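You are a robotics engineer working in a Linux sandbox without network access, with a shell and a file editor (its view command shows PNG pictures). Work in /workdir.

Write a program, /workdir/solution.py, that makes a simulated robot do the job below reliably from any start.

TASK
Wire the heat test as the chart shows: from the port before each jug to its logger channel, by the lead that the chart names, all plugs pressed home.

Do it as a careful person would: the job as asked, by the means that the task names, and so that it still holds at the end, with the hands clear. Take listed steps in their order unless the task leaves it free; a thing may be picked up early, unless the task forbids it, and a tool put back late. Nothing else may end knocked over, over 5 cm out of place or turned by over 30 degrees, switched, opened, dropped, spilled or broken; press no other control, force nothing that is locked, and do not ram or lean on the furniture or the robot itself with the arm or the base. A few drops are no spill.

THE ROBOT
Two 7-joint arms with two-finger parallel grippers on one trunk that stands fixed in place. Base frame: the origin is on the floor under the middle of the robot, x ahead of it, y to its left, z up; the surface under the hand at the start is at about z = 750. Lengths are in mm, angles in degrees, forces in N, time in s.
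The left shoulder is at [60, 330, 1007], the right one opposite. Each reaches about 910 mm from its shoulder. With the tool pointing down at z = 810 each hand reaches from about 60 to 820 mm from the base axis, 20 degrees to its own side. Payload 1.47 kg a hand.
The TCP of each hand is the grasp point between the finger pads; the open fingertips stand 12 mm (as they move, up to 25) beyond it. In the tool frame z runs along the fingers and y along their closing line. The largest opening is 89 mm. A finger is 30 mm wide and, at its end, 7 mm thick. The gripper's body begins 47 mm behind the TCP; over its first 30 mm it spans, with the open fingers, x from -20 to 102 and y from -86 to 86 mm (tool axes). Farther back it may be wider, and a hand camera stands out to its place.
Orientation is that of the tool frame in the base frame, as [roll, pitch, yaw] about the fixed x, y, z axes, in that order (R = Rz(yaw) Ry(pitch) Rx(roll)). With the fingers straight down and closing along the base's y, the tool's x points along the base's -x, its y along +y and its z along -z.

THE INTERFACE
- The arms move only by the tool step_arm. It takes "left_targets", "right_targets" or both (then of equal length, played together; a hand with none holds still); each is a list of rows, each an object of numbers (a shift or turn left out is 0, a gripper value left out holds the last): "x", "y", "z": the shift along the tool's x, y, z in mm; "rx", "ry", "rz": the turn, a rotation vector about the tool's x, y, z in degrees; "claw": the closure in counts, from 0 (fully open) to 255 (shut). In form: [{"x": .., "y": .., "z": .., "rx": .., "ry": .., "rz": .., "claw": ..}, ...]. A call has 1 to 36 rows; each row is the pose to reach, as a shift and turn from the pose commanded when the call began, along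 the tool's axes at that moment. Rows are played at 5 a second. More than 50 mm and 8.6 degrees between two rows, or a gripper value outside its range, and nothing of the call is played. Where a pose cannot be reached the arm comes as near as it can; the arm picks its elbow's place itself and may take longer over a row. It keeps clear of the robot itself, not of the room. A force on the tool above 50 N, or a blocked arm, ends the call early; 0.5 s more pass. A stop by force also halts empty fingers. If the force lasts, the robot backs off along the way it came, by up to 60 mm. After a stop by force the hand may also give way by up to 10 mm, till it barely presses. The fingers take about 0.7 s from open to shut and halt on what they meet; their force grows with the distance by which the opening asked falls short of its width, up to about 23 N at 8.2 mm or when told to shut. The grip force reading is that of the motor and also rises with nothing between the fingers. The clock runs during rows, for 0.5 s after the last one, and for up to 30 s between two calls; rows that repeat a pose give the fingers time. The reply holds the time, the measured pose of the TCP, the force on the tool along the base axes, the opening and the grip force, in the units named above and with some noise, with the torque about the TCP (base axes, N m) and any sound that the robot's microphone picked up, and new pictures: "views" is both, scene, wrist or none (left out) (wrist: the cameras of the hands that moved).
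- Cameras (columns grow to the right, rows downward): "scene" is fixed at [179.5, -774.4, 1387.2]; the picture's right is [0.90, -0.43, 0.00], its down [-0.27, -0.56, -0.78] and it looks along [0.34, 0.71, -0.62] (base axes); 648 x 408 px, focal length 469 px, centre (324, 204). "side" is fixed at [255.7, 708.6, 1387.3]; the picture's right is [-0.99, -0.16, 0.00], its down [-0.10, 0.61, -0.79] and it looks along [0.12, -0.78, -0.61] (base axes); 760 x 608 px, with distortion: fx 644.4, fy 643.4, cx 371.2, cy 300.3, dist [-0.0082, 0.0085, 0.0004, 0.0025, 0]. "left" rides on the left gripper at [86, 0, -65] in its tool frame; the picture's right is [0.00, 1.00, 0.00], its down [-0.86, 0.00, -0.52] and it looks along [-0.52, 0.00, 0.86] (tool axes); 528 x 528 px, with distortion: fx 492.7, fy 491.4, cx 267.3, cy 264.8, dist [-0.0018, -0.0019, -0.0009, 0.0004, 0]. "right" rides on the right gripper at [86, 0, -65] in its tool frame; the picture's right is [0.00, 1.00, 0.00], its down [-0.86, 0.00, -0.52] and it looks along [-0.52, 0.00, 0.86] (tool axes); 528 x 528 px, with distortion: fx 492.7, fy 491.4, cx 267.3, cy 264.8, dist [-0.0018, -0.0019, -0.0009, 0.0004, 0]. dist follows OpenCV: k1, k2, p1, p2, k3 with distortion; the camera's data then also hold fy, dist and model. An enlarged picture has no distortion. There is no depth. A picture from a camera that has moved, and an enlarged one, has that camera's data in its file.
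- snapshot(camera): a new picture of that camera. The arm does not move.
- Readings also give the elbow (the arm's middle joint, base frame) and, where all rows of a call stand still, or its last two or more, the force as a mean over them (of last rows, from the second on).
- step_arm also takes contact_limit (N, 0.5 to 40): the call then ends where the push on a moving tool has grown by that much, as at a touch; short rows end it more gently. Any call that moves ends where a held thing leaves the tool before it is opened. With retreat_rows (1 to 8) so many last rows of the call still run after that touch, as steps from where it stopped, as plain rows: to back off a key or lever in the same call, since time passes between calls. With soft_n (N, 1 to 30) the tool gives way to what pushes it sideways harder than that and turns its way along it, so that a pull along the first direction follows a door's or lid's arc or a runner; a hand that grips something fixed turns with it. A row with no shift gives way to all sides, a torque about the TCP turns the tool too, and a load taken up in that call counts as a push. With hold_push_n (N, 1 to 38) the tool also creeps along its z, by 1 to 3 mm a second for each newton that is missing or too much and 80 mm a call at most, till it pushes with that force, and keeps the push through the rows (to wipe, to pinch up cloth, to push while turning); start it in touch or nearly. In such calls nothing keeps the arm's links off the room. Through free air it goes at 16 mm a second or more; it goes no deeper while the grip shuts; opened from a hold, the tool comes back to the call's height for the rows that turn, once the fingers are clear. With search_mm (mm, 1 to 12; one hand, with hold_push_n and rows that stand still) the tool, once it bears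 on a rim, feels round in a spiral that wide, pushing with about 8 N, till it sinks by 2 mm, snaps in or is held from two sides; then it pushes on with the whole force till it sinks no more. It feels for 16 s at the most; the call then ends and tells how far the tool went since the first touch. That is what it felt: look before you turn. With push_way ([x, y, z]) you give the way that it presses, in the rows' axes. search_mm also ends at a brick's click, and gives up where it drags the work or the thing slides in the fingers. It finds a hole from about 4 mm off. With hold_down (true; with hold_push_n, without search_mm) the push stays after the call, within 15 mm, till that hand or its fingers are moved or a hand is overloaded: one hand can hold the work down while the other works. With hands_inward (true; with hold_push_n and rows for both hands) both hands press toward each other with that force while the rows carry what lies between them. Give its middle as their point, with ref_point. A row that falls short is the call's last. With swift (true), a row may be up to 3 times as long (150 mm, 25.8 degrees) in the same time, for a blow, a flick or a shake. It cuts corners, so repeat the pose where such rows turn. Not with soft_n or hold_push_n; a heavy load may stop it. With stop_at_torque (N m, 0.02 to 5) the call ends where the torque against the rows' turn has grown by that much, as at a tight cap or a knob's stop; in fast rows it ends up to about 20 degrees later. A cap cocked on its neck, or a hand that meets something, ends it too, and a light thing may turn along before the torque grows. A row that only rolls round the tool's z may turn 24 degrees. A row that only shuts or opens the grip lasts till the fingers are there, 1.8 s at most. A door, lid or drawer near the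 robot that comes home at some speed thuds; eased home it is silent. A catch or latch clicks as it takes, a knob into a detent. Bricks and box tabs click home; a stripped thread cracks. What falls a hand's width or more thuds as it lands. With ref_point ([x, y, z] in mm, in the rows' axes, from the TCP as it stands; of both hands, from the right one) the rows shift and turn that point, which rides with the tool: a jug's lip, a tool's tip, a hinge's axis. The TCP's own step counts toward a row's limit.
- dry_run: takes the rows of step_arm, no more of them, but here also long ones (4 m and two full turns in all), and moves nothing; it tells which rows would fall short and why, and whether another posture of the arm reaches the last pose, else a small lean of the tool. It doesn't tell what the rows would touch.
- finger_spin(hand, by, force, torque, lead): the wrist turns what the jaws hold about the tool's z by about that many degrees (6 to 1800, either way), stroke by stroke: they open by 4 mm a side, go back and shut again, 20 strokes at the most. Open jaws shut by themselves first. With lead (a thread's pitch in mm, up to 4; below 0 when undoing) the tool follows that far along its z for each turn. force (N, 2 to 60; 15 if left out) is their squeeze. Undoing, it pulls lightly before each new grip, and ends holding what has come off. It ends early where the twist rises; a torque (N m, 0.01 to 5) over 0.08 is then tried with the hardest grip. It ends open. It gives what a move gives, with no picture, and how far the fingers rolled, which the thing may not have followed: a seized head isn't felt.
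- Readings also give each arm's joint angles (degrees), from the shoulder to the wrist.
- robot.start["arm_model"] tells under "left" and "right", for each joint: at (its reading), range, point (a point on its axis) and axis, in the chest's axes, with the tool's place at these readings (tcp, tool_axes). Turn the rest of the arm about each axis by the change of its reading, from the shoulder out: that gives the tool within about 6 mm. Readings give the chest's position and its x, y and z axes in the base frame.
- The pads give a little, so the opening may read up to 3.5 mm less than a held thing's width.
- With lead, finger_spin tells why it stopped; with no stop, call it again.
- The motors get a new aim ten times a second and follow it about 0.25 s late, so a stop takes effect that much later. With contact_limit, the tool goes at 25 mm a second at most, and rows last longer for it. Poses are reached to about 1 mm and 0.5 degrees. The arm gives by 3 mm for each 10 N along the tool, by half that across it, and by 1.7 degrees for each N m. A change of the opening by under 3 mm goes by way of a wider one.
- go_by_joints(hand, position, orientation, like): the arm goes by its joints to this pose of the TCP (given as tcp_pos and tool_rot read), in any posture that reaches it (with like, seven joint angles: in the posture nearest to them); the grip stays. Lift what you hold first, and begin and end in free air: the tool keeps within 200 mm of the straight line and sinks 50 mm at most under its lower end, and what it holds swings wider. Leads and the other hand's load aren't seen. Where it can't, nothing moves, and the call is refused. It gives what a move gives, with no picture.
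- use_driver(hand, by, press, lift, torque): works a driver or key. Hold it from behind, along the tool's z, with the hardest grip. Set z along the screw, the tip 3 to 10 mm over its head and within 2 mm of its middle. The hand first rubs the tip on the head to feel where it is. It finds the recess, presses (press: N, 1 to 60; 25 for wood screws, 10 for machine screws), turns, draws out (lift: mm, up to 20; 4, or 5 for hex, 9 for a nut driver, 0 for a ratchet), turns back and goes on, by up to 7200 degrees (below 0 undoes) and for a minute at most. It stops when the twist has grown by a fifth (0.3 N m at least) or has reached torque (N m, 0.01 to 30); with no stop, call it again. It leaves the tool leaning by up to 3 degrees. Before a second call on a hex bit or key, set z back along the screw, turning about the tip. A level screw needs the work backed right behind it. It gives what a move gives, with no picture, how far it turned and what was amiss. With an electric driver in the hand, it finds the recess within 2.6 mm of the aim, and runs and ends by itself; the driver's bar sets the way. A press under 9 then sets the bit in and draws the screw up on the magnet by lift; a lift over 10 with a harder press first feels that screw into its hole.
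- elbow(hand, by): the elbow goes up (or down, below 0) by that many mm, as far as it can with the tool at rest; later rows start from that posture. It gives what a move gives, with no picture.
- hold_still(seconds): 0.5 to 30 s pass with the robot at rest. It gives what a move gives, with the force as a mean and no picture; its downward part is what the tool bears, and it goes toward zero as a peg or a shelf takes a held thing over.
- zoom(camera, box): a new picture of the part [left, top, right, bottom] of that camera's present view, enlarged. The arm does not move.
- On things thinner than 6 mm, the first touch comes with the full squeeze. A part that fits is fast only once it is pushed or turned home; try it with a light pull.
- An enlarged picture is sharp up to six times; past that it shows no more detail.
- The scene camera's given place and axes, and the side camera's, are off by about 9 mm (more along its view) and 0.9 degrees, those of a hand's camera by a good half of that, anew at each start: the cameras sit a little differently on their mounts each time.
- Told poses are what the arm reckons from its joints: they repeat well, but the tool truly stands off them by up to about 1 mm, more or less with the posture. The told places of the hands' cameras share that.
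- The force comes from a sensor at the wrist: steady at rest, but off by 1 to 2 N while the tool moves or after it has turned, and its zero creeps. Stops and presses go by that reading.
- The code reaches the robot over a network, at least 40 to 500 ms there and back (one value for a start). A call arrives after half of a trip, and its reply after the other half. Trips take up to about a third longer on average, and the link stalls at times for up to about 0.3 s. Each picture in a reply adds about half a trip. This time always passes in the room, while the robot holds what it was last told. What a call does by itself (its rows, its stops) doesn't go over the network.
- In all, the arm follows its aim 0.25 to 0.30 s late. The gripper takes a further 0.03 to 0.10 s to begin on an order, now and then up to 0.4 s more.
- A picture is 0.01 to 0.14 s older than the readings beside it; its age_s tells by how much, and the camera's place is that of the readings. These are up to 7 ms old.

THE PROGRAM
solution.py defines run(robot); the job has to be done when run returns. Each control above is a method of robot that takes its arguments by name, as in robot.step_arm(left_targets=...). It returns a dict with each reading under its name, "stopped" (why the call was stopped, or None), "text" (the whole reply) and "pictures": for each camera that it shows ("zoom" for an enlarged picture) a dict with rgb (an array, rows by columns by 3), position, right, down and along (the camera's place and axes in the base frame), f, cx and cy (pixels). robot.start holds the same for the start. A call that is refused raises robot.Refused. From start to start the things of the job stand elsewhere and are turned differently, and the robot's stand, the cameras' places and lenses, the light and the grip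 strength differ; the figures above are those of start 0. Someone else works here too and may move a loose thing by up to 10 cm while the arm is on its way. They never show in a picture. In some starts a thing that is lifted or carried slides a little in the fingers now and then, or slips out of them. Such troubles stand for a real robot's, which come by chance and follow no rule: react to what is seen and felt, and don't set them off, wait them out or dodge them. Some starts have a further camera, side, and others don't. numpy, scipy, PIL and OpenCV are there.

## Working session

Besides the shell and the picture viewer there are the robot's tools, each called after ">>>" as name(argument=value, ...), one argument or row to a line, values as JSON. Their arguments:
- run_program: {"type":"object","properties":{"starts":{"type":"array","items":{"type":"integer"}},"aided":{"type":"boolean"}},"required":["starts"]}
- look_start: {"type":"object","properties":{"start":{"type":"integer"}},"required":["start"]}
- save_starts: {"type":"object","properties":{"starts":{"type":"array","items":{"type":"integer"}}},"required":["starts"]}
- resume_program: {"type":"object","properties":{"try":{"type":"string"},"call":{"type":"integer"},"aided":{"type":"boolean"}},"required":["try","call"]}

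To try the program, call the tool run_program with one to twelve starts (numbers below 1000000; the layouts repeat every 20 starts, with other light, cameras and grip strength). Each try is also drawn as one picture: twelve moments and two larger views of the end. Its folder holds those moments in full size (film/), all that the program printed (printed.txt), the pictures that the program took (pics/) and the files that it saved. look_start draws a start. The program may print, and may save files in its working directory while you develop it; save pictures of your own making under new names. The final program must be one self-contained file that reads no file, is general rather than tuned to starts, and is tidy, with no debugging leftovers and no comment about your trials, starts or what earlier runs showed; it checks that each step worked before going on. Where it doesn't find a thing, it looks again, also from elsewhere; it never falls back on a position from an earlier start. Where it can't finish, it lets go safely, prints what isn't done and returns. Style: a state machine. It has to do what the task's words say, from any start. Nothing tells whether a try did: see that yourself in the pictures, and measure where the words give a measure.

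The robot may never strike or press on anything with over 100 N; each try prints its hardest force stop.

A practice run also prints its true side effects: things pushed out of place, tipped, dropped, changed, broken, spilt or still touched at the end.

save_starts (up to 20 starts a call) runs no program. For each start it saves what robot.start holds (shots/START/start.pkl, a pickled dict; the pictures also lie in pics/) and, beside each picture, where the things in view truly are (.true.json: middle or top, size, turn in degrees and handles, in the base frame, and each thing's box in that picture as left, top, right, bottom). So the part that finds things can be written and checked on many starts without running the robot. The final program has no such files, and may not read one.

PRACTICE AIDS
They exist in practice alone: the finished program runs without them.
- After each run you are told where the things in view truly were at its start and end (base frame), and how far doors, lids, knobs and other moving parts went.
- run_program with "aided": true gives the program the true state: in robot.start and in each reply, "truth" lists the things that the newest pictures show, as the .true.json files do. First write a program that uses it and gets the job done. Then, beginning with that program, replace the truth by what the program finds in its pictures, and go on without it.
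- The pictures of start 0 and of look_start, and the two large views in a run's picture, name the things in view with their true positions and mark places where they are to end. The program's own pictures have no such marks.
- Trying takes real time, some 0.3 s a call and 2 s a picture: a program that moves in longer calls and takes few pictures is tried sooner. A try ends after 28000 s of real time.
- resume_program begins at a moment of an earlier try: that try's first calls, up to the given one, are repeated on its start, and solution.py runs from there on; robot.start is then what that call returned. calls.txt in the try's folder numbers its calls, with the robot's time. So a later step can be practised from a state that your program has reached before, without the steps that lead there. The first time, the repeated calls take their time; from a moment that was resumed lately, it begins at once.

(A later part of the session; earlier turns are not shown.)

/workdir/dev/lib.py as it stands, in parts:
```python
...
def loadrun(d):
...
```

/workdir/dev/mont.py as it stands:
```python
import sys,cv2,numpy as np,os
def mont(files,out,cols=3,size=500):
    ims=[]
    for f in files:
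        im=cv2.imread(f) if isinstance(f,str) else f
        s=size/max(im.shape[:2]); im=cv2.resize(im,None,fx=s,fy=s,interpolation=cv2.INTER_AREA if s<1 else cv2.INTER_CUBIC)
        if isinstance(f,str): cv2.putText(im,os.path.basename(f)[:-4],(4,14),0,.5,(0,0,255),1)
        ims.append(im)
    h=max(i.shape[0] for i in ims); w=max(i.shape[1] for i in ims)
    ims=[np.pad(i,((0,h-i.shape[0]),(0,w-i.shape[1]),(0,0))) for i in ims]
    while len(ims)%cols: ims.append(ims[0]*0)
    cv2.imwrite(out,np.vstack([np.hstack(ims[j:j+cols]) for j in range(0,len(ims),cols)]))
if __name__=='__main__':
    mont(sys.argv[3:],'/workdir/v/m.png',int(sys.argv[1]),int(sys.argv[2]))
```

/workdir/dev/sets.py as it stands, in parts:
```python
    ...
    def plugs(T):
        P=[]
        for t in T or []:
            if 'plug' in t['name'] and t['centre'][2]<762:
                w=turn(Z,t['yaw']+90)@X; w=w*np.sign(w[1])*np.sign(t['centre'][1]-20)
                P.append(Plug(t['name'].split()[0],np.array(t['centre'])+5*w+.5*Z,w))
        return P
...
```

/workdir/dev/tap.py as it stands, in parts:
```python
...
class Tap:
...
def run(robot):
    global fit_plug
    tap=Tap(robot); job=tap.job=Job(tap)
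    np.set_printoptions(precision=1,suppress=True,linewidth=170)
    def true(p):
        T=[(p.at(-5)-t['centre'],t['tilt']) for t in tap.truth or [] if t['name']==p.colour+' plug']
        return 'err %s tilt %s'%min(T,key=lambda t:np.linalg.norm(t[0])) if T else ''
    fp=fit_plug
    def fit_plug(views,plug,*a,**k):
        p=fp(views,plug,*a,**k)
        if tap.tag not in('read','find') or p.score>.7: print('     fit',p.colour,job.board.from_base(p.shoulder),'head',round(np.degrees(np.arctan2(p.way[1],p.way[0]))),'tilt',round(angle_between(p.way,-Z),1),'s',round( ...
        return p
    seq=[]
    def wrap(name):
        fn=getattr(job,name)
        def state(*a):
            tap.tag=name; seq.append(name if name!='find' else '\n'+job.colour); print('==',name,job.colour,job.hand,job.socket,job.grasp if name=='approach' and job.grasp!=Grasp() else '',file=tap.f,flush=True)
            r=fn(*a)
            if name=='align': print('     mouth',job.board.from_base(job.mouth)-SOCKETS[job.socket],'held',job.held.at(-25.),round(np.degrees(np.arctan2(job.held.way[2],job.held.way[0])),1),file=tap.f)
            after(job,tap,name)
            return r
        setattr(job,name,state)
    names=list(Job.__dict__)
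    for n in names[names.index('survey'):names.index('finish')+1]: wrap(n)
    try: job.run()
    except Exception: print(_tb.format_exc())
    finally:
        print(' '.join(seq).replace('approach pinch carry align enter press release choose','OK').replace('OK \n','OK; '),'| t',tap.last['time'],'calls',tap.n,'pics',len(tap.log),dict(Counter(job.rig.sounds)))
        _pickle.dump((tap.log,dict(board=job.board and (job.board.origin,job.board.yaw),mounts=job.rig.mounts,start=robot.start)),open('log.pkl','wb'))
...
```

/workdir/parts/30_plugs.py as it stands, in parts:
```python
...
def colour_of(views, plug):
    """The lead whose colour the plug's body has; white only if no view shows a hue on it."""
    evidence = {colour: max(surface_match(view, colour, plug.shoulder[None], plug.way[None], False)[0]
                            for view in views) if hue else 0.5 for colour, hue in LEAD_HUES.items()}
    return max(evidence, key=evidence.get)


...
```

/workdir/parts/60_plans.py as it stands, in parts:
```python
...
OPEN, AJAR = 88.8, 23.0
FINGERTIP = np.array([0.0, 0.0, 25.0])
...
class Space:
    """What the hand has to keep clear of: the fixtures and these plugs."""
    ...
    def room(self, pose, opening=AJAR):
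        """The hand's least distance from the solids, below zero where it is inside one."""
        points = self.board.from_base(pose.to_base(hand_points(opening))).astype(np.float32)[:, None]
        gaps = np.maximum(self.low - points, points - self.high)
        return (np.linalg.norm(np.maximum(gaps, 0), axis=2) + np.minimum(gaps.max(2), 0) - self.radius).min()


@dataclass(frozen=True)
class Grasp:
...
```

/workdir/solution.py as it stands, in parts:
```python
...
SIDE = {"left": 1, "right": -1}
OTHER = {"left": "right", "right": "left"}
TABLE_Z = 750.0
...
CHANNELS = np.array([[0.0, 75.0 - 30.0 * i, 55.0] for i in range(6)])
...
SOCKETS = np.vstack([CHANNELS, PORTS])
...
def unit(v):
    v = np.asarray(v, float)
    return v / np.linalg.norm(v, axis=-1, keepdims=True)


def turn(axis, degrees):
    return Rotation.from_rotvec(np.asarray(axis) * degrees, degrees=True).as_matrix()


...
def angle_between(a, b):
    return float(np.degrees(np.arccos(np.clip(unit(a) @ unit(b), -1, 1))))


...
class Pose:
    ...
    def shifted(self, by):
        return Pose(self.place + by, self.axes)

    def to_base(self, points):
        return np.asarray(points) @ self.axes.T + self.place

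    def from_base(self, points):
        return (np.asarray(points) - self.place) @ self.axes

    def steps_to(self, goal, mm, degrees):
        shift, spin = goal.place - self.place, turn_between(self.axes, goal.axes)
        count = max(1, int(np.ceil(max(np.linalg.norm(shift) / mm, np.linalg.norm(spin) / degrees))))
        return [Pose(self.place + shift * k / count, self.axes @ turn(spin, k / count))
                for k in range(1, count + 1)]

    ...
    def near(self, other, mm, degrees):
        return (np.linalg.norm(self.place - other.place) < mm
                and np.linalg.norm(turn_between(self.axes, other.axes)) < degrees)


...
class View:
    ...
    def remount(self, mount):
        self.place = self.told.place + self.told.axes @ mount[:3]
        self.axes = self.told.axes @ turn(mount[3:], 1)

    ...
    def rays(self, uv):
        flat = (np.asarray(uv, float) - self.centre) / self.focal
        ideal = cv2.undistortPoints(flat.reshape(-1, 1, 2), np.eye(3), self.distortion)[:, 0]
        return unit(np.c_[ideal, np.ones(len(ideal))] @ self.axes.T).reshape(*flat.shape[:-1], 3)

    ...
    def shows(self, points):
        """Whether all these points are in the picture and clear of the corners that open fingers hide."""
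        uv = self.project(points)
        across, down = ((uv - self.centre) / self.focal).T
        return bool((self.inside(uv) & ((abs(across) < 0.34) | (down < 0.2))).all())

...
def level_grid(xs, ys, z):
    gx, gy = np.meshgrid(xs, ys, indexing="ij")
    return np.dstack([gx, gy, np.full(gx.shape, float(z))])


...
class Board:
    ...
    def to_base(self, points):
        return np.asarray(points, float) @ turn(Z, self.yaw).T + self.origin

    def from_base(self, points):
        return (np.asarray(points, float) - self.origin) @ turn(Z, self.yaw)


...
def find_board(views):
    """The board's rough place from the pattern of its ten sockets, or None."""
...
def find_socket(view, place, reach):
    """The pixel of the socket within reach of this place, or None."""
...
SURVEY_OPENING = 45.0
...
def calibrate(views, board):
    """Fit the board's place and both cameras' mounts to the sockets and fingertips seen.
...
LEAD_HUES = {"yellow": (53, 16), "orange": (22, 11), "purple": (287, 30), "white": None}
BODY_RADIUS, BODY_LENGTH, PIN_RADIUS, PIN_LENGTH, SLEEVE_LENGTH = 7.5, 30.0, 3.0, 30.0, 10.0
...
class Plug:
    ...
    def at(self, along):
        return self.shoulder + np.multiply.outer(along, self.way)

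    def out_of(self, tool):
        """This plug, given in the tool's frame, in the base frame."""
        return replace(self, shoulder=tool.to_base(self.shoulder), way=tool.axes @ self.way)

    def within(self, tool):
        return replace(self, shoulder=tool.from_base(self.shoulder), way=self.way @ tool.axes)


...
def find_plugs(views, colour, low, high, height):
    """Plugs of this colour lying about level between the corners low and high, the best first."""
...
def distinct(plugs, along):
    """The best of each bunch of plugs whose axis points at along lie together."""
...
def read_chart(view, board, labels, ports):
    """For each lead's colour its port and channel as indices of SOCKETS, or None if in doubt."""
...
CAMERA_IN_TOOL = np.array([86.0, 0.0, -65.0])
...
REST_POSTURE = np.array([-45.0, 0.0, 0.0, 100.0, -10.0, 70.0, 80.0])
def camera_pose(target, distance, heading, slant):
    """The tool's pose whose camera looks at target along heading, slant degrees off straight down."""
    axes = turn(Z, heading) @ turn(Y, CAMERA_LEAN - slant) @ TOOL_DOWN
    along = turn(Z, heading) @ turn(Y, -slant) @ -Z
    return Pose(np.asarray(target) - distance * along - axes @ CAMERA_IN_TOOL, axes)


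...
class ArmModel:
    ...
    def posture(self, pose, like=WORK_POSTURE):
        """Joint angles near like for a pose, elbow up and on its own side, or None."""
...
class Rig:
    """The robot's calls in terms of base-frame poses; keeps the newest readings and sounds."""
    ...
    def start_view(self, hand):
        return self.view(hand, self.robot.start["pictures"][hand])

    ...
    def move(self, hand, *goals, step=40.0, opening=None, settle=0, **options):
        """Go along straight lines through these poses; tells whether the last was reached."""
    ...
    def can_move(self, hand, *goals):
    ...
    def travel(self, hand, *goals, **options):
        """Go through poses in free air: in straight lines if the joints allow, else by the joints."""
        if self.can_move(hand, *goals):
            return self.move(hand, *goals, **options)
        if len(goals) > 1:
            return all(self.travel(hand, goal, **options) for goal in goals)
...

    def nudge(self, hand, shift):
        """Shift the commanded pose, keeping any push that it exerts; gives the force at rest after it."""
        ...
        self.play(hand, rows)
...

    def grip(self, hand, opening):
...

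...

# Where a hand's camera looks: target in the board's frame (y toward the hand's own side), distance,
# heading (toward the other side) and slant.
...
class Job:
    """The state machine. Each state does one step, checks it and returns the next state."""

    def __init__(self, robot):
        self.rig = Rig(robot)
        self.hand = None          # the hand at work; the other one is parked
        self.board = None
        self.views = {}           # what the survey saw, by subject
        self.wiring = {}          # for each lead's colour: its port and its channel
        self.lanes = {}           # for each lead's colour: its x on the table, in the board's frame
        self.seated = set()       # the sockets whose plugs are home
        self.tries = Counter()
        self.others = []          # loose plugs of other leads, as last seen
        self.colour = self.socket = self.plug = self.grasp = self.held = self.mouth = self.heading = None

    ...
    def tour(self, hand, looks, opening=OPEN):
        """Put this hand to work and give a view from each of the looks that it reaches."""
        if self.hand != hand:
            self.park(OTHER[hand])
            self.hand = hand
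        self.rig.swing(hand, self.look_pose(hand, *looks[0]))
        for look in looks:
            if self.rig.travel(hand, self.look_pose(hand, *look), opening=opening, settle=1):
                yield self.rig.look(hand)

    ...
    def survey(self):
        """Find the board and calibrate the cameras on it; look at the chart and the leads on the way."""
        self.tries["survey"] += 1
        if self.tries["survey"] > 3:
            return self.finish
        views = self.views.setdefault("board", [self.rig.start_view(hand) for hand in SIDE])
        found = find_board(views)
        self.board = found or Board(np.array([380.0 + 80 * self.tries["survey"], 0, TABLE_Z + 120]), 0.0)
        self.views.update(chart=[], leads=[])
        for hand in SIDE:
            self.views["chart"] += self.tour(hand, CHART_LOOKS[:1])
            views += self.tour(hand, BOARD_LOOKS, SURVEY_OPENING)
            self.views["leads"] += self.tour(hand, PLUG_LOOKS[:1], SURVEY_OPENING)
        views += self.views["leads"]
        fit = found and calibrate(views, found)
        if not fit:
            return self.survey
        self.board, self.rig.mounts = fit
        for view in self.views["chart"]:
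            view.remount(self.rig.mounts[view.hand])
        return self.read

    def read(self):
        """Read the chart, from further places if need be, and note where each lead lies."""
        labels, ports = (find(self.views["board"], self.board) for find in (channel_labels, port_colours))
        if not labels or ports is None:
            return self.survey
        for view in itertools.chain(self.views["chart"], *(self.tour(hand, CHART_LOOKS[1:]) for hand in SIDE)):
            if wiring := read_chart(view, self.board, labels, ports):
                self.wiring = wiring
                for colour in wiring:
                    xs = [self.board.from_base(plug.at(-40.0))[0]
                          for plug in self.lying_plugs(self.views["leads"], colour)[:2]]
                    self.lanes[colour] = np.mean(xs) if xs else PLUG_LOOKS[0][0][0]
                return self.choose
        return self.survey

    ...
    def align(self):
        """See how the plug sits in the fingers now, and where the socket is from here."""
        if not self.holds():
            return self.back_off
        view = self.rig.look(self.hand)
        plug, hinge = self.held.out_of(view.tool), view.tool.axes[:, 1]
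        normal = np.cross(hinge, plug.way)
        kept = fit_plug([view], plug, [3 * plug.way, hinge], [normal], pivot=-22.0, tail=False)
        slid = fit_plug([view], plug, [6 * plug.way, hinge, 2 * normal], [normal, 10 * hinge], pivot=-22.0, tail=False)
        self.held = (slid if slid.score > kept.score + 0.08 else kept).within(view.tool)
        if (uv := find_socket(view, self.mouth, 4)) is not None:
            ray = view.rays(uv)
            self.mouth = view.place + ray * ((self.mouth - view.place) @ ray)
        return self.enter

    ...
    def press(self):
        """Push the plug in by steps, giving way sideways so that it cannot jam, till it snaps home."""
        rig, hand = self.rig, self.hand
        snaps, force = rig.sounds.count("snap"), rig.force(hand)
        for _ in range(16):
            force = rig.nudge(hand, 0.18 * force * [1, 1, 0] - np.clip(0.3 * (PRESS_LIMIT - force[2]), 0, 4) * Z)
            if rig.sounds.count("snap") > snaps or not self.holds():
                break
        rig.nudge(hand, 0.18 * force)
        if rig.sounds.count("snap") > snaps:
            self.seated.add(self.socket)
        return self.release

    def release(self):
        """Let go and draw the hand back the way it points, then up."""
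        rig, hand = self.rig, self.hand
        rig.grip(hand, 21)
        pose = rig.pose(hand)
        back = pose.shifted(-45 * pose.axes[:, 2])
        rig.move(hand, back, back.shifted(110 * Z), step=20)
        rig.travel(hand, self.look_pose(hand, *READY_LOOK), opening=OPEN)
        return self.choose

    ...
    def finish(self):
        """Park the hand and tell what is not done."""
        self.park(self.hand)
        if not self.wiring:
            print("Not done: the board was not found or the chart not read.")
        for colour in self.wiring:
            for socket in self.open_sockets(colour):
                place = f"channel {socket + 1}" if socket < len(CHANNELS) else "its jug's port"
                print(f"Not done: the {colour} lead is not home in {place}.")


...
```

```bash
cd /workdir; python3 - <<'E'
p=open('parts/60_plans.py').read()
i=p.index('@dataclass(frozen=True)')
p=p[:i].rstrip('\n')+'''

    def admits(self, poses):
        """Whether the hand stays clear on straight lines from the first of these poses through the others."""
        return all(self.room(pose) > 0 for a, b in itertools.pairwise(poses) for pose in a.steps_to(b, 20, 6))


@dataclass(frozen=True)
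class Grasp:
    """A way to pinch a plug. With the default place, lean and facing it can go into a socket."""
    along: float = -15.5  # where on the plug's axis the fingertips' middle is
    lean: float = 45.0    # of the hand, away from its camera
    facing: int = 1       # 1 with the camera toward the pin, -1 toward the cable
    roll: float = 0.0     # round the plug's axis
    spare: float = 8.0    # between the open fingers and the plug

    @property
    def inserts(self):
        return (self.along, self.lean, self.facing) == (Grasp.along, Grasp.lean, Grasp.facing)

    @property
    def width(self):
        return 2 * (BODY_RADIUS if self.along < 0 else PIN_RADIUS)

    @property
    def opening(self):
        return self.width + self.spare

    def up(self, plug):
        """The side from which the fingers come: the top, or the front of a plug that hangs."""
        side = Z if abs(plug.way[2]) < 0.8 else -X
        return turn(plug.way, self.roll) @ unit(side - (side @ plug.way) * plug.way)

    def pose(self, plug, height=0.0):
        """The tool's pose, so far short of where the fingers reach the underside of the plug's body."""
        way, up = self.facing * plug.way, self.up(plug)
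        axes = np.c_[way, np.cross(way, up), -up] @ turn(Y, self.lean)
        tip = plug.at(self.along) + (15 * abs(np.sin(np.radians(self.lean))) - BODY_RADIUS + height) * up
        return Pose(tip - axes @ FINGERTIP, axes)

    def held(self, colour):
        """A plug held just so, in the tool's frame."""
        plug = Plug(colour, np.zeros(3), X)
        return plug.within(self.pose(plug))


# The grasps to choose from, the best first. Those that cannot insert serve to lay a plug out afresh.
GRASPS = ([Grasp(roll=roll, spare=spare) for roll in (0, 12, -12, 35, -35) for spare in (8, 4.5)]
          + [Grasp(along, lean, facing, roll, 6) for along in (-15, -4, -26, 12, 20, 28) for roll in (0, 12, -12)
             for lean in (0, 25, 45, -25, -45) for facing in (1, -1)])


def holding_pose(held, tip, way, side):
    """The tool's pose that gives the held plug this tip and way, with the hand on this side of it."""
    normal = unit(np.cross(Y, held.way))
    normal *= -np.sign(normal[2])
    axes = np.c_[way, side, np.cross(way, side)] @ np.c_[held.way, normal, np.cross(held.way, normal)].T
    return Pose(tip - axes @ held.at(PIN_LENGTH), axes)


'''
open('parts/60_plans.py','w').write(p)
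E
cat > parts/70_job.py <<'E'
# ---------------------------------------------------------------- the job

# Where a hand's camera looks: target in the board's frame (y toward the hand's own side), distance,
# heading (toward the other side) and slant.
BOARD_LOOKS = [((0, 40, 55), 330, 30, 58), ((0, 60, 55), 300, 40, 25), ((0, 100, 55), 330, 85, 25)]
CHART_LOOKS = [((350, 0, 170), 720, 16, 68), ((350, 0, 190), 700, 6, 58), ((350, 0, 190), 760, 24, 58)]
PLUG_LOOKS = [((-160, 280, 0), 400, 90, 0), ((-160, 410, 0), 420, 90, -12), ((-160, 150, 0), 400, 90, 18)]
STRAY_LOOKS = [((-50, 80, 20), 400, 30, 30), ((-50, 300, 20), 400, 10, 30), ((-110, 200, 20), 440, 60, 45)]
CHECK_LOOK = ((-20, 140, 60), 400, 20, 50)
READY_LOOK = ((-60, 0, 0), 560, 40, 30)

# Where the pin feels for the socket after each look at it: along the camera's line of sight, and across.
POKES = [[(0, 0), (-2.4, 0), (2.4, 0)],
         [(0, 0), (-1.2, 1.8), (-1.2, -1.8), (1.2, 1.8), (1.2, -1.8), (-4.5, 0), (4.5, 0)],
         [(-2.4, 0), (2.4, 0), (-3.6, 1.8), (-3.6, -1.8), (3.6, 1.8), (3.6, -1.8), (-7, 0), (7, 0)]]
PRESS_LIMIT = 30.0
ARM_GIVE = 0.18  # mm for each newton
TRIES_PER_LEAD = 16


class Job:
    """The state machine. Each state does one step, checks it and returns the next state."""

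    def __init__(self, robot):
        self.rig = Rig(robot)
        self.hand = None        # the hand at work; the other one is parked
        self.board = None
        self.views = {}         # what was seen, by subject
        self.wiring = {}        # for each lead's colour: its port and its channel
        self.lanes = {}         # for each lead's colour: its x on the table, in the board's frame
        self.loose = []         # the loose plugs, as last seen
        self.mistaken = []      # what was taken for a plug of the wanted lead, and was none
        self.filled = {}        # for each socket with a plug in it: the hand that put it there
        self.seated = set()     # the sockets whose plugs are home
        self.snapped = set()    # the sockets where a snap was heard
        self.tries = Counter()
        # The plug in work: where it is and is to go, and how it is held.
        self.colour = self.plug = self.socket = self.mouth = self.heading = self.grasp = self.held = None

    def run(self):
        state = self.survey
        while state:
            state = state()

    # ------------------------------------------------------------ helpers

    def park(self, hand):
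        pose = camera_pose([370, 640 * SIDE[hand], TABLE_Z], 400, -60 * SIDE[hand], 10)
        return self.rig.swing(hand, pose, REST_POSTURE) or self.rig.travel(hand, pose)

    def rise(self):
        """Bring the working hand up to where it may swing."""
        pose = self.rig.pose(self.hand)
        if pose.place[2] < TABLE_Z + 250:
            self.rig.move(self.hand, pose.shifted((TABLE_Z + 280 - pose.place[2]) * Z), step=25)

    def use(self, hand):
        if self.hand:
            self.rise()
        if self.hand != hand:
            self.park(OTHER[hand])
            self.hand = hand

    def look_pose(self, target, distance, heading, slant):
        target = self.board.to_base(np.multiply(target, [1, SIDE[self.hand], 1]))
        return camera_pose(target, distance, self.board.yaw - heading * SIDE[self.hand], slant)

    def tour(self, hand, looks, opening=OPEN):
        """Put this hand to work and give a view from each of the looks that it reaches."""
        self.use(hand)
        self.rig.swing(hand, self.look_pose(*looks[0]))
        for look in looks:
            if self.rig.travel(hand, self.look_pose(*look), opening=opening, settle=1):
                yield self.rig.look(hand)

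    def space(self, loose=()):
        standing = [Plug(None, self.board.to_base(SOCKETS[k]), -Z) for k in self.filled if k != self.socket]
        return Space(self.board, standing + [plug for plug in loose if plug.colour != self.colour])

    def passable(self, *poses):
        return self.space().admits([self.rig.pose(self.hand), *poses]) and self.rig.can_move(self.hand, *poses)

    def go(self, *poses, **options):
        return self.passable(*poses) and self.rig.move(self.hand, *poses, settle=1, **options)

    def note_plugs(self, view, heights=(BODY_RADIUS,), tilt=3.0):
        """The loose plugs in this view, the surest first."""
        found = []
        for height, colour in itertools.product(heights, filter(self.open_sockets, self.wiring)):
            spots = self.board.to_base(level_grid(np.arange(-290, 120, 2.0), np.arange(-600, 600, 2.0), height))
            handicap = 0 if LEAD_HUES[colour] else 0.15
            found += [replace(plug, score=plug.score - handicap) for plug in find_plugs(view, colour, spots, tilt)]
        standing = self.board.to_base(SOCKETS[list(self.filled)] + 15 * Z) - view.place
        found = [plug for plug in distinct(found, -15.0) if plug.score > 0.67
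                 and (np.linalg.norm(np.cross(standing, unit(plug.at(-15.0) - view.place)), axis=1) > 12).all()]
        self.loose = [plug for plug in self.loose if not view.shows(plug.at([-46, 30]))] + found
        return found

    def open_sockets(self, colour):
        return [socket for socket in self.wiring[colour] if socket not in self.seated]

    def levelled(self, plug, mm, degrees):
        """The plug laid exactly level if it lies on the table within these tolerances."""
        middle, way = plug.at(-15.0), unit(plug.way * [1, 1, 0])
        if self.board.from_base(middle)[2] > BODY_RADIUS + mm or angle_between(way, plug.way) > degrees:
            return plug
        middle[2] = max(middle[2], self.board.origin[2] + BODY_RADIUS - 1.5)
        return replace(plug, shoulder=middle + 15 * way, way=way)

    def holds(self):
        return -1.5 < self.rig.width(self.hand) - self.grasp.width < 2.5

    def over_socket(self, shift, heading=None):
        """The tool's pose that holds the plug upright, its tip shifted so from the socket's mouth."""
        side = turn(Z, self.heading if heading is None else heading) @ -X
        return holding_pose(self.held, self.mouth + shift, -Z, side)

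    def headings(self):
        """The ways in which the hand can point at the socket, clear of the plugs beside it."""
        space = self.space()
        headings = self.board.yaw - SIDE[self.hand] * np.array([32, 42, 24, 15, 52, 5, -10, 65])
        return [heading for heading in headings if space.room(self.over_socket(-15 * Z, heading), 18) > 0.5]

    def withdrawal(self, pose):
        back = pose.shifted(-45 * pose.axes[:, 2])
        return [back, back.shifted(110 * Z)]

    def fit_standing(self, view, colour, socket):
        """The plug as it stands in this socket, and by how much it stands proud."""
        mouth = self.board.to_base(SOCKETS[socket])
        plug = fit_plug([view], Plug(colour, mouth + 6 * Z, -Z), np.diag([0.7, 0.7, 10]), [0.3 * X], pin=False)
        return plug, plug.shoulder[2] - mouth[2]

    # ------------------------------------------------------------ states

    def survey(self):
        """Find the board and calibrate the cameras on it; look at the chart and the leads on the way."""
        self.tries["survey"] += 1
        if self.tries["survey"] > 4:
            return self.finish
        views = self.views.setdefault("board", [self.rig.start_view(hand) for hand in SIDE])
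        found = find_board(views)
        # Till the board is found, look from well above, farther ahead each time.
        self.board = found or Board(np.array([380.0 + 70 * self.tries["survey"], 0, TABLE_Z + 120]), 0.0)
        self.views.update(chart=[], leads=[])
        for hand in SIDE:
            self.views["chart"] += self.tour(hand, CHART_LOOKS[:1])
            views += self.tour(hand, BOARD_LOOKS, SURVEY_OPENING)
            self.views["leads"] += self.tour(hand, PLUG_LOOKS[:1], SURVEY_OPENING)
        views += self.views["leads"]
        fit = found and calibrate(views, found)
        if not fit:
            return self.survey
        self.board, self.rig.mounts = fit
        for view in self.views["chart"]:
            view.remount(self.rig.mounts[view.hand])
        return self.read

    def read(self):
        """Read the chart, from further places if need be, and note where each lead lies."""
        labels, ports = (find(self.views["board"], self.board) for find in (channel_labels, port_colours))
        if not labels or ports is None:
            return self.survey
        views = itertools.chain(self.views["chart"], *(self.tour(hand, CHART_LOOKS[1:]) for hand in SIDE))
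        self.wiring = next(filter(None, (read_chart(view, self.board, labels, ports) for view in views)), {})
        for view in self.views["leads"]:
            self.note_plugs(view)
        for colour in self.wiring:
            xs = [self.board.from_base(plug.at(-40.0))[0] for plug in self.loose if plug.colour == colour]
            self.lanes[colour] = np.mean(xs or PLUG_LOOKS[0][0][0])
        return self.choose if self.wiring else self.survey

    def choose(self):
        """Take the lead nearest the board, which is drawn across no other; one that gives trouble waits."""
        waiting = [colour for colour in filter(self.open_sockets, self.wiring) if self.tries[colour] < TRIES_PER_LEAD]
        if not waiting:
            return self.inspect
        self.colour = max(waiting, key=lambda colour: (-(self.tries[colour] // 5), self.lanes[colour]))
        self.tries[self.colour] += 1
        self.loose = [plug for plug in self.loose if self.open_sockets(plug.colour)]
        self.socket = next((socket for socket in self.open_sockets(self.colour) if socket in self.filled), None)
        return self.find if self.socket is None else self.regrip

    def find(self):
        """Look for a loose plug of the lead, its port's end first: on the table, then all round the board."""
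        sockets, port = self.open_sockets(self.colour), self.wiring[self.colour][0]
        port_side = np.sign(SOCKETS[port, 1])
        hands = sorted(SIDE, key=lambda hand: (SIDE[hand] == port_side) != (port in sockets))
        for (looks, *search), hand in itertools.product([(PLUG_LOOKS,), (STRAY_LOOKS, (12, 36, 62), 20)], hands):
            for view in self.tour(hand, looks):
                for plug in self.note_plugs(view, *search):
                    if plug.colour == self.colour and all(
                            np.linalg.norm(plug.shoulder - place) > 15 for colour, place in self.mistaken
                            if colour == self.colour):
                        self.plug, self.views["plug"] = plug, [view]
                        self.socket = sockets[0 if self.board.from_base(plug.shoulder)[1] * port_side > 0 else -1]
                        return self.close_in
        self.mistaken.clear()
        self.tries[self.colour] += 2
        return self.choose

    def close_in(self):
        """Look at the plug from near and from another side, which tells its height and tilt."""
        views, middle, pose = self.views["plug"], self.plug.at(-15.0), Grasp().pose(self.plug)
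        ray = unit(middle - views[0].place)
        beside = [pose.shifted(pose.axes @ [0, y, -100]) for y in (65, -65)
                  if self.plug.way[1] * SIDE[self.hand] > 0.5]
        around = [camera_pose(middle, 300, -heading * SIDE[self.hand], 30) for heading in (85, 45, 0)]
        options = [pose for group in (beside, around) for pose in sorted(
            group, key=lambda pose: -angle_between(ray, middle - pose.to_base(CAMERA_IN_TOOL)))]
        if not any(self.go(pose, opening=AJAR) for pose in options):
            return self.choose
        views.append(self.rig.look(self.hand))
        across = unit(np.cross(Z, self.plug.way))
        shifts = np.array([2 * across, 2 * np.cross(ray, across), 4 * ray])
        plug = fit_plug(views, self.plug, shifts, [4 * Z, 4 * across])
        for tilt in (0, 40, 80, -40) if plug.score < 0.9 else ():
            way = turn(across, tilt) @ self.plug.way
            wide = fit_plug(views, replace(plug, shoulder=middle + 15 * way, way=way), shifts * [[1], [1], [5]],
                            [10 * np.cross(way, across), 20 * across], stiffness=0.001)
            plug = wide if wide.score > plug.score + 0.03 else plug
        if plug.score < (0.65 if LEAD_HUES[self.colour] else 0.8) or colour_of(views, plug) != self.colour:
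            self.mistaken.append((self.colour, self.plug.shoulder))
            return self.choose
        self.plug = self.levelled(plug, 4, 7)
        return self.plan

    def plan(self):
        """Choose a grasp that has room, and bring a hand that reaches it over the plug."""
        space, plug = self.space(self.loose), self.plug
        leftward = plug.way[1] + self.board.from_base(plug.shoulder)[1] / 500
        for grasp in GRASPS:
            if self.tries[self.colour, grasp.along] >= 2 or any(
                    space.room(grasp.pose(plug, height), grasp.opening) < 0.1 for height in (3.5, 12, 60)):
                continue
            self.grasp, path = grasp, [grasp.pose(plug, 60), grasp.pose(plug, 22)]
            for hand in sorted(SIDE, key=lambda hand: -SIDE[hand] * leftward):
                if self.rig.arms[hand].posture(grasp.pose(plug)) is None:
                    continue
                if hand != self.hand or not self.rig.pose(hand).near(path[0], 300, 50) or not self.passable(*path):
                    self.use(hand)
                    self.rig.swing(hand, path[0].shifted((TABLE_Z + 320 - path[0].place[2]) * Z - 30 * X))
                if self.go(*path, opening=grasp.opening):
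                    return self.aim
        self.tries[self.colour] += 2
        for grasp in GRASPS:
            self.tries[self.colour, grasp.along] = 0
        return self.choose

    def aim(self):
        """Take a last look from just over the plug."""
        views = [self.views["plug"][-1], self.rig.look(self.hand)]
        up = self.grasp.up(self.plug)
        plug = fit_plug(views, self.plug, np.diag([2, 2, 3]), [3 * up, 6 * np.cross(up, self.plug.way)],
                        stiffness=0.001, tail=False)
        if plug.score < 0.7 or colour_of(views, plug) != self.colour:
            return self.choose
        self.plug = self.levelled(plug, 2.5, 3)
        return self.pinch

    def pinch(self):
        """Lower the fingers round the plug till they touch down, and shut them on it."""
        rig, hand, grasp, up = self.rig, self.hand, self.grasp, self.grasp.up(self.plug)
        self.tries[self.colour, grasp.along] += 1
        rig.move(hand, grasp.pose(self.plug, 18), grasp.pose(self.plug, -2), step=2, contact_limit=3)
        spare = 4.5 - (rig.pose(hand).place - grasp.pose(self.plug).place) @ up
        if spare < -1.5:
            return self.choose
        rig.grip(hand, 0)
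        if rig.width(hand) > grasp.width + 0.6 and spare > 1:
            # A cable beside the plug is caught with it: pinch again above that.
            rig.grip(hand, grasp.opening)
            rig.move(hand, rig.pose(hand).shifted(spare * up))
            rig.grip(hand, 0)
        if abs(rig.width(hand) - grasp.width) > 1.2:
            return self.back_off
        held = self.plug.within(rig.pose(hand))
        self.held = replace(held, shoulder=held.shoulder * [1, 0, 1], way=unit(held.way * [1, 0, 1]))
        return self.lift

    def lift(self):
        """Lift the plug; from on or beside the board, bring it out in front of that."""
        pose, (x, _, z) = self.rig.pose(self.hand), self.board.from_base(self.plug.at(-15.0))
        if x < -65:
            path = [pose.shifted(max(58 - z, 10) * Z - 15 * self.plug.way)]
        else:
            path = [pose.shifted(max(125 - z, 10) * Z + ahead * X) for ahead in (0, -130 - x)]
        self.rig.move(self.hand, *path, step=20)
        if not self.holds():
            return self.back_off
        self.tries[self.colour, self.grasp.along] = self.tries["looks at the socket"] = 0
        return self.carry if self.grasp.inserts else self.lay_down

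    def carry(self):
        """Stand the plug upright in front of its socket and bring it over that."""
        self.mouth, side = self.board.to_base(SOCKETS[self.socket]), SIDE[self.hand]
        before = turn(Z, self.board.yaw) @ [-102 - SOCKETS[self.socket, 0], 10 * side, 60]
        for self.heading in self.headings():
            path = [self.over_socket(before, self.board.yaw - 60 * side),
                    self.over_socket(45 * Z), self.over_socket(22 * Z)]
            if self.passable(*path, self.over_socket(0 * Z)):
                self.rig.move(self.hand, *path, step=25, settle=1)
                return self.align
        return self.lay_down

    def align(self):
        """See how the plug sits in the fingers now, and where the socket is from here."""
        if not self.holds() or not self.rig.pose(self.hand).near(self.over_socket(22 * Z), 10, 5):
            return self.back_off
        view = self.rig.look(self.hand)
        plug, hinge = self.held.out_of(view.tool), view.tool.axes[:, 1]
        normal = np.cross(hinge, plug.way)
        kept = fit_plug([view], plug, [3 * plug.way, hinge], [normal], pivot=-22.0, tail=False)
        slid = fit_plug([view], plug, [6 * plug.way, hinge, 2 * normal], [normal, 10 * hinge], pivot=-22.0, tail=False)
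        plug = slid if slid.score > kept.score + 0.08 else kept
        self.held = plug.within(view.tool)
        if colour_of([view], plug) not in (self.colour, "white"):
            return self.back_off
        if (uv := find_socket(view, self.mouth, 4)) is not None:
            ray = view.rays(uv)
            self.mouth = view.place + ray * ((self.mouth - view.place) @ ray)
        return self.enter

    def enter(self):
        """Feel the pin into the socket."""
        rig, hand = self.rig, self.hand
        for offset in POKES[self.tries["looks at the socket"]]:
            shift = turn(Z, self.heading) @ [*offset, 0]
            above, inside = self.over_socket(shift + 5 * Z), self.over_socket(shift - 8 * Z)
            if not rig.move(hand, above, step=5, contact_limit=6):
                break
            rig.move(hand, above.shifted(-3 * Z), inside, step=1.5, contact_limit=11)
            if not self.holds():
                return self.back_off
            if rig.pose(hand).place[2] < inside.place[2] + 2.5:
                self.filled[self.socket] = hand
                return self.press
            rig.move(hand, rig.pose(hand).shifted(6 * Z))
        self.tries["looks at the socket"] += 1
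        rig.move(hand, self.over_socket(22 * Z), step=10, settle=1)
        return self.align if self.tries["looks at the socket"] < len(POKES) else self.back_off

    def press(self):
        """Push the plug in by steps, giving way sideways so that it cannot jam, till it snaps home."""
        rig, hand = self.rig, self.hand
        snaps, force = rig.sounds.count("snap"), rig.force(hand)
        for _ in range(16):
            force = rig.nudge(hand, ARM_GIVE * force * [1, 1, 0] - np.clip(0.3 * (PRESS_LIMIT - force[2]), 0, 4) * Z)
            proud = self.held.out_of(rig.pose(hand)).shoulder[2] - self.mouth[2]
            if rig.sounds.count("snap") > snaps or not self.holds() or proud < -8:
                break
        if rig.sounds.count("snap") > snaps:
            force = rig.nudge(hand, ARM_GIVE * force * [1, 1, 0] - 1.5 * Z)
            self.snapped.add(self.socket)
            self.seated.add(self.socket)
        elif self.tries["regrips", self.socket] and force[2] > 0.7 * PRESS_LIMIT and abs(proud) < 2:
            self.seated.add(self.socket)
        rig.nudge(hand, ARM_GIVE * force)
        return self.release

    def release(self):
        """Let go and draw the hand back the way it points, then up."""
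        self.rig.grip(self.hand, 21)
        self.rig.move(self.hand, *self.withdrawal(self.rig.pose(self.hand)), step=20)
        self.rig.travel(self.hand, self.look_pose(*READY_LOOK), opening=OPEN)
        return self.choose

    def regrip(self):
        """Take a plug that stands in its socket, but may not be home, afresh."""
        rig = self.rig
        self.tries["regrips", self.socket] += 1
        self.use(self.filled[self.socket])
        self.grasp, self.held = Grasp(), Grasp().held(self.colour)
        self.mouth = self.board.to_base(SOCKETS[self.socket])
        rig.swing(self.hand, self.look_pose(*READY_LOOK))
        for self.heading in self.headings():
            if self.go(*self.withdrawal(self.over_socket(-15 * Z))[::-1], opening=21):
                break
        else:
            return self.choose
        view = rig.look(self.hand)
        plug, proud = self.fit_standing(view, self.colour, self.socket)
        if plug.score < 0.4 or find_socket(view, self.mouth, 3) is not None:
            del self.filled[self.socket]
            return self.choose
        self.mouth = plug.shoulder - proud * Z
        pose = self.over_socket((proud - PIN_LENGTH) * Z)
        rig.move(self.hand, pose.shifted(-30 * pose.axes[:, 2]), pose, step=4, contact_limit=6)
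        if rig.pose(self.hand).near(pose, 5, 3):
            rig.grip(self.hand, 0)
        return self.press if self.holds() else self.release

    def lay_down(self):
        """Lay the plug on a free spot of the table, its pin outward, to take it afresh."""
        rig, hand, (port, channel) = self.rig, self.hand, self.wiring[self.colour]
        side = np.sign(SOCKETS[port, 1]) * (1 if self.socket == port else -1)
        far = np.clip(400 - abs(SOCKETS[port, 1]), 0, 250) if self.socket == channel and port in self.filled else 250
        now = np.cross(Z, rig.pose(hand).axes[:, 1]) * self.grasp.facing
        wanted = turn(Z, self.board.yaw) @ Y * side
        swing = np.degrees(np.arctan2(np.cross(now, wanted)[2], now @ wanted))
        spots = sorted(itertools.product(range(-215, -100, 15), (0, -40, 40)),
                       key=lambda spot: abs(spot[0] - self.lanes[self.colour]) + abs(spot[1]))
        space = self.space(self.loose)
        for part, (x, y) in itertools.product((1, 0.7, 0.4, 0), spots):
            way = turn(Z, part * swing) @ unit(now)
            pose = holding_pose(self.held, self.board.to_base([x, side * (far + y), BODY_RADIUS]) + 45 * way, way, Z)
            path = [pose.shifted(70 * Z), pose.shifted(25 * Z)]
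            if space.room(pose.shifted(8 * Z + 20 * way), 30) > 3 and space.room(pose.shifted(8 * Z), 10) > 3 and self.passable(*path):
                if rig.move(hand, *path, step=25):
                    rig.move(hand, pose.shifted(-8 * Z), step=3, contact_limit=3)
                break
        rig.grip(hand, self.grasp.opening)
        return self.choose

    def back_off(self):
        """After a step that failed: lay down what is still held, else open the fingers; then begin afresh."""
        if not self.holds() or self.rig.pose(self.hand).place[2] < TABLE_Z + 50:
            self.rig.grip(self.hand, max(self.grasp.opening, self.rig.width(self.hand) + 5))
            return self.choose
        raised = self.rig.pose(self.hand).shifted(35 * Z)
        ahead = min(-120 - self.board.from_base(raised.place)[0], 0)
        self.rig.move(self.hand, raised, raised.shifted(ahead * X), step=20)
        return self.lay_down

    def inspect(self):
        """Look at all plugs. One that is missing, or was heard to pop out, is done again."""
        views = [view for hand in (self.hand, OTHER[self.hand]) for view in self.tour(hand, [CHECK_LOOK])]
        doubts = {}
        for colour, sockets in self.wiring.items():
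            for socket in self.seated.intersection(sockets):
                mouth = self.board.to_base(SOCKETS[socket])
                showing = [view for view in views if view.shows([mouth, mouth + 40 * Z])]
                fits = [self.fit_standing(view, colour, socket) for view in showing]
                if fits and self.tries["doubts", socket] <= self.rig.sounds.count("pop") // 2:
                    plug, proud = max(fits, key=lambda fit: fit[0].score)
                    doubts[socket] = proud if plug.score > 0.4 else PIN_LENGTH
        popped = self.rig.sounds.count("snap") - self.rig.sounds.count("pop") < len(self.snapped)
        if not doubts or not popped and max(doubts.values()) < 4:
            return self.finish
        socket = max(doubts, key=doubts.get)
        self.tries["doubts", socket] += 1
        self.seated.remove(socket)
        return self.choose

    def finish(self):
        """Park the hand and tell what is not done."""
        self.rise()
        self.park(self.hand)
        if not self.wiring:
            print("Not done: the board was not found or the chart not read.")
        for colour in self.wiring:
            for socket in self.open_sockets(colour):
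                place = f"channel {socket + 1}" if socket < len(CHANNELS) else "its jug's port"
                print(f"Not done: the {colour} lead is not home in {place}.")


def run(robot):
    Job(robot).run()
E
sed -i "s/approach pinch carry align enter press release choose/close_in plan aim pinch lift carry align enter press release choose/; s/name=='approach' and/name=='aim' and/" dev/tap.py
cat > dev/a1.py <<'E'
exec(open('dev/lib.py').read())
W={'yellow': (6, 1), 'white': (7, 4), 'orange': (8, 0), 'purple': (9, 3)}
for s in (5,9,12,14):
    log,ex=loadrun(f'runs/009_start{s}')
    class R: start=ex['start']
    job=Job(R); job.board=Board(*ex['board'])
    for e in log[-2:]:
        v=e['view']; print(s,v.hand,end=': ')
        for c in W:
            for k in W[c]:
                m=job.board.to_base(SOCKETS[k])
                if v.shows([m,m+40*Z]):
                    p,g=job.fit_standing(v,c,k); print(c[0],k,'%.2f %.1f'%(p.score,g),'HOLE' if find_socket(v,m,3) is not None else '',end=' | ')
        print()
E
python3 dev/a1.py; cat parts/*.py dev/tap.py > solution.py
```

```text
5 right: y 1 0.97 2.2  | w 4 0.98 3.9  | o 8 1.11 0.0  | o 0 0.72 1.0  | p 9 1.02 2.0  | p 3 1.05 2.5  | 
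5 left: y 6 1.12 -0.2  | y 1 1.04 1.2  | w 7 0.84 0.8  | w 4 0.75 4.2  | o 0 0.86 1.4  | p 3 0.96 1.9  | 
9 right: y 1 1.08 1.9  | w 4 0.98 2.8  | o 8 1.10 -1.2  | o 0 0.96 2.1  | p 9 1.04 0.0  | p 3 1.04 1.1  | 
9 left: y 6 1.14 -1.2  | y 1 1.04 -0.9  | w 7 0.87 0.1  | w 4 0.84 2.6  | o 0 1.02 3.5  | p 3 0.99 3.6  | 
12 right: y 1 1.03 3.5  | w 4 0.91 4.2  | o 8 1.02 3.4  | o 0 1.05 3.1  | p 9 0.93 1.2  | p 3 0.96 -0.0  | 
12 left: y 6 1.09 1.2  | y 1 1.00 4.8  | w 7 0.84 5.3  | w 4 0.76 4.2  | o 0 0.96 4.5  | p 3 0.77 0.0  | 
14 right: y 1 1.01 2.2  | w 4 0.89 2.2  | o 8 0.25 8.5 HOLE | o 0 0.98 1.6  | p 9 0.26 9.7 HOLE | p 3 1.02 0.8  | 
14 left: y 6 1.10 -1.8  | y 1 1.01 -0.3  | w 7 0.93 -1.7  | w 4 0.74 2.6  | o 0 1.00 2.4  | p 3 0.89 -1.5  | 
```

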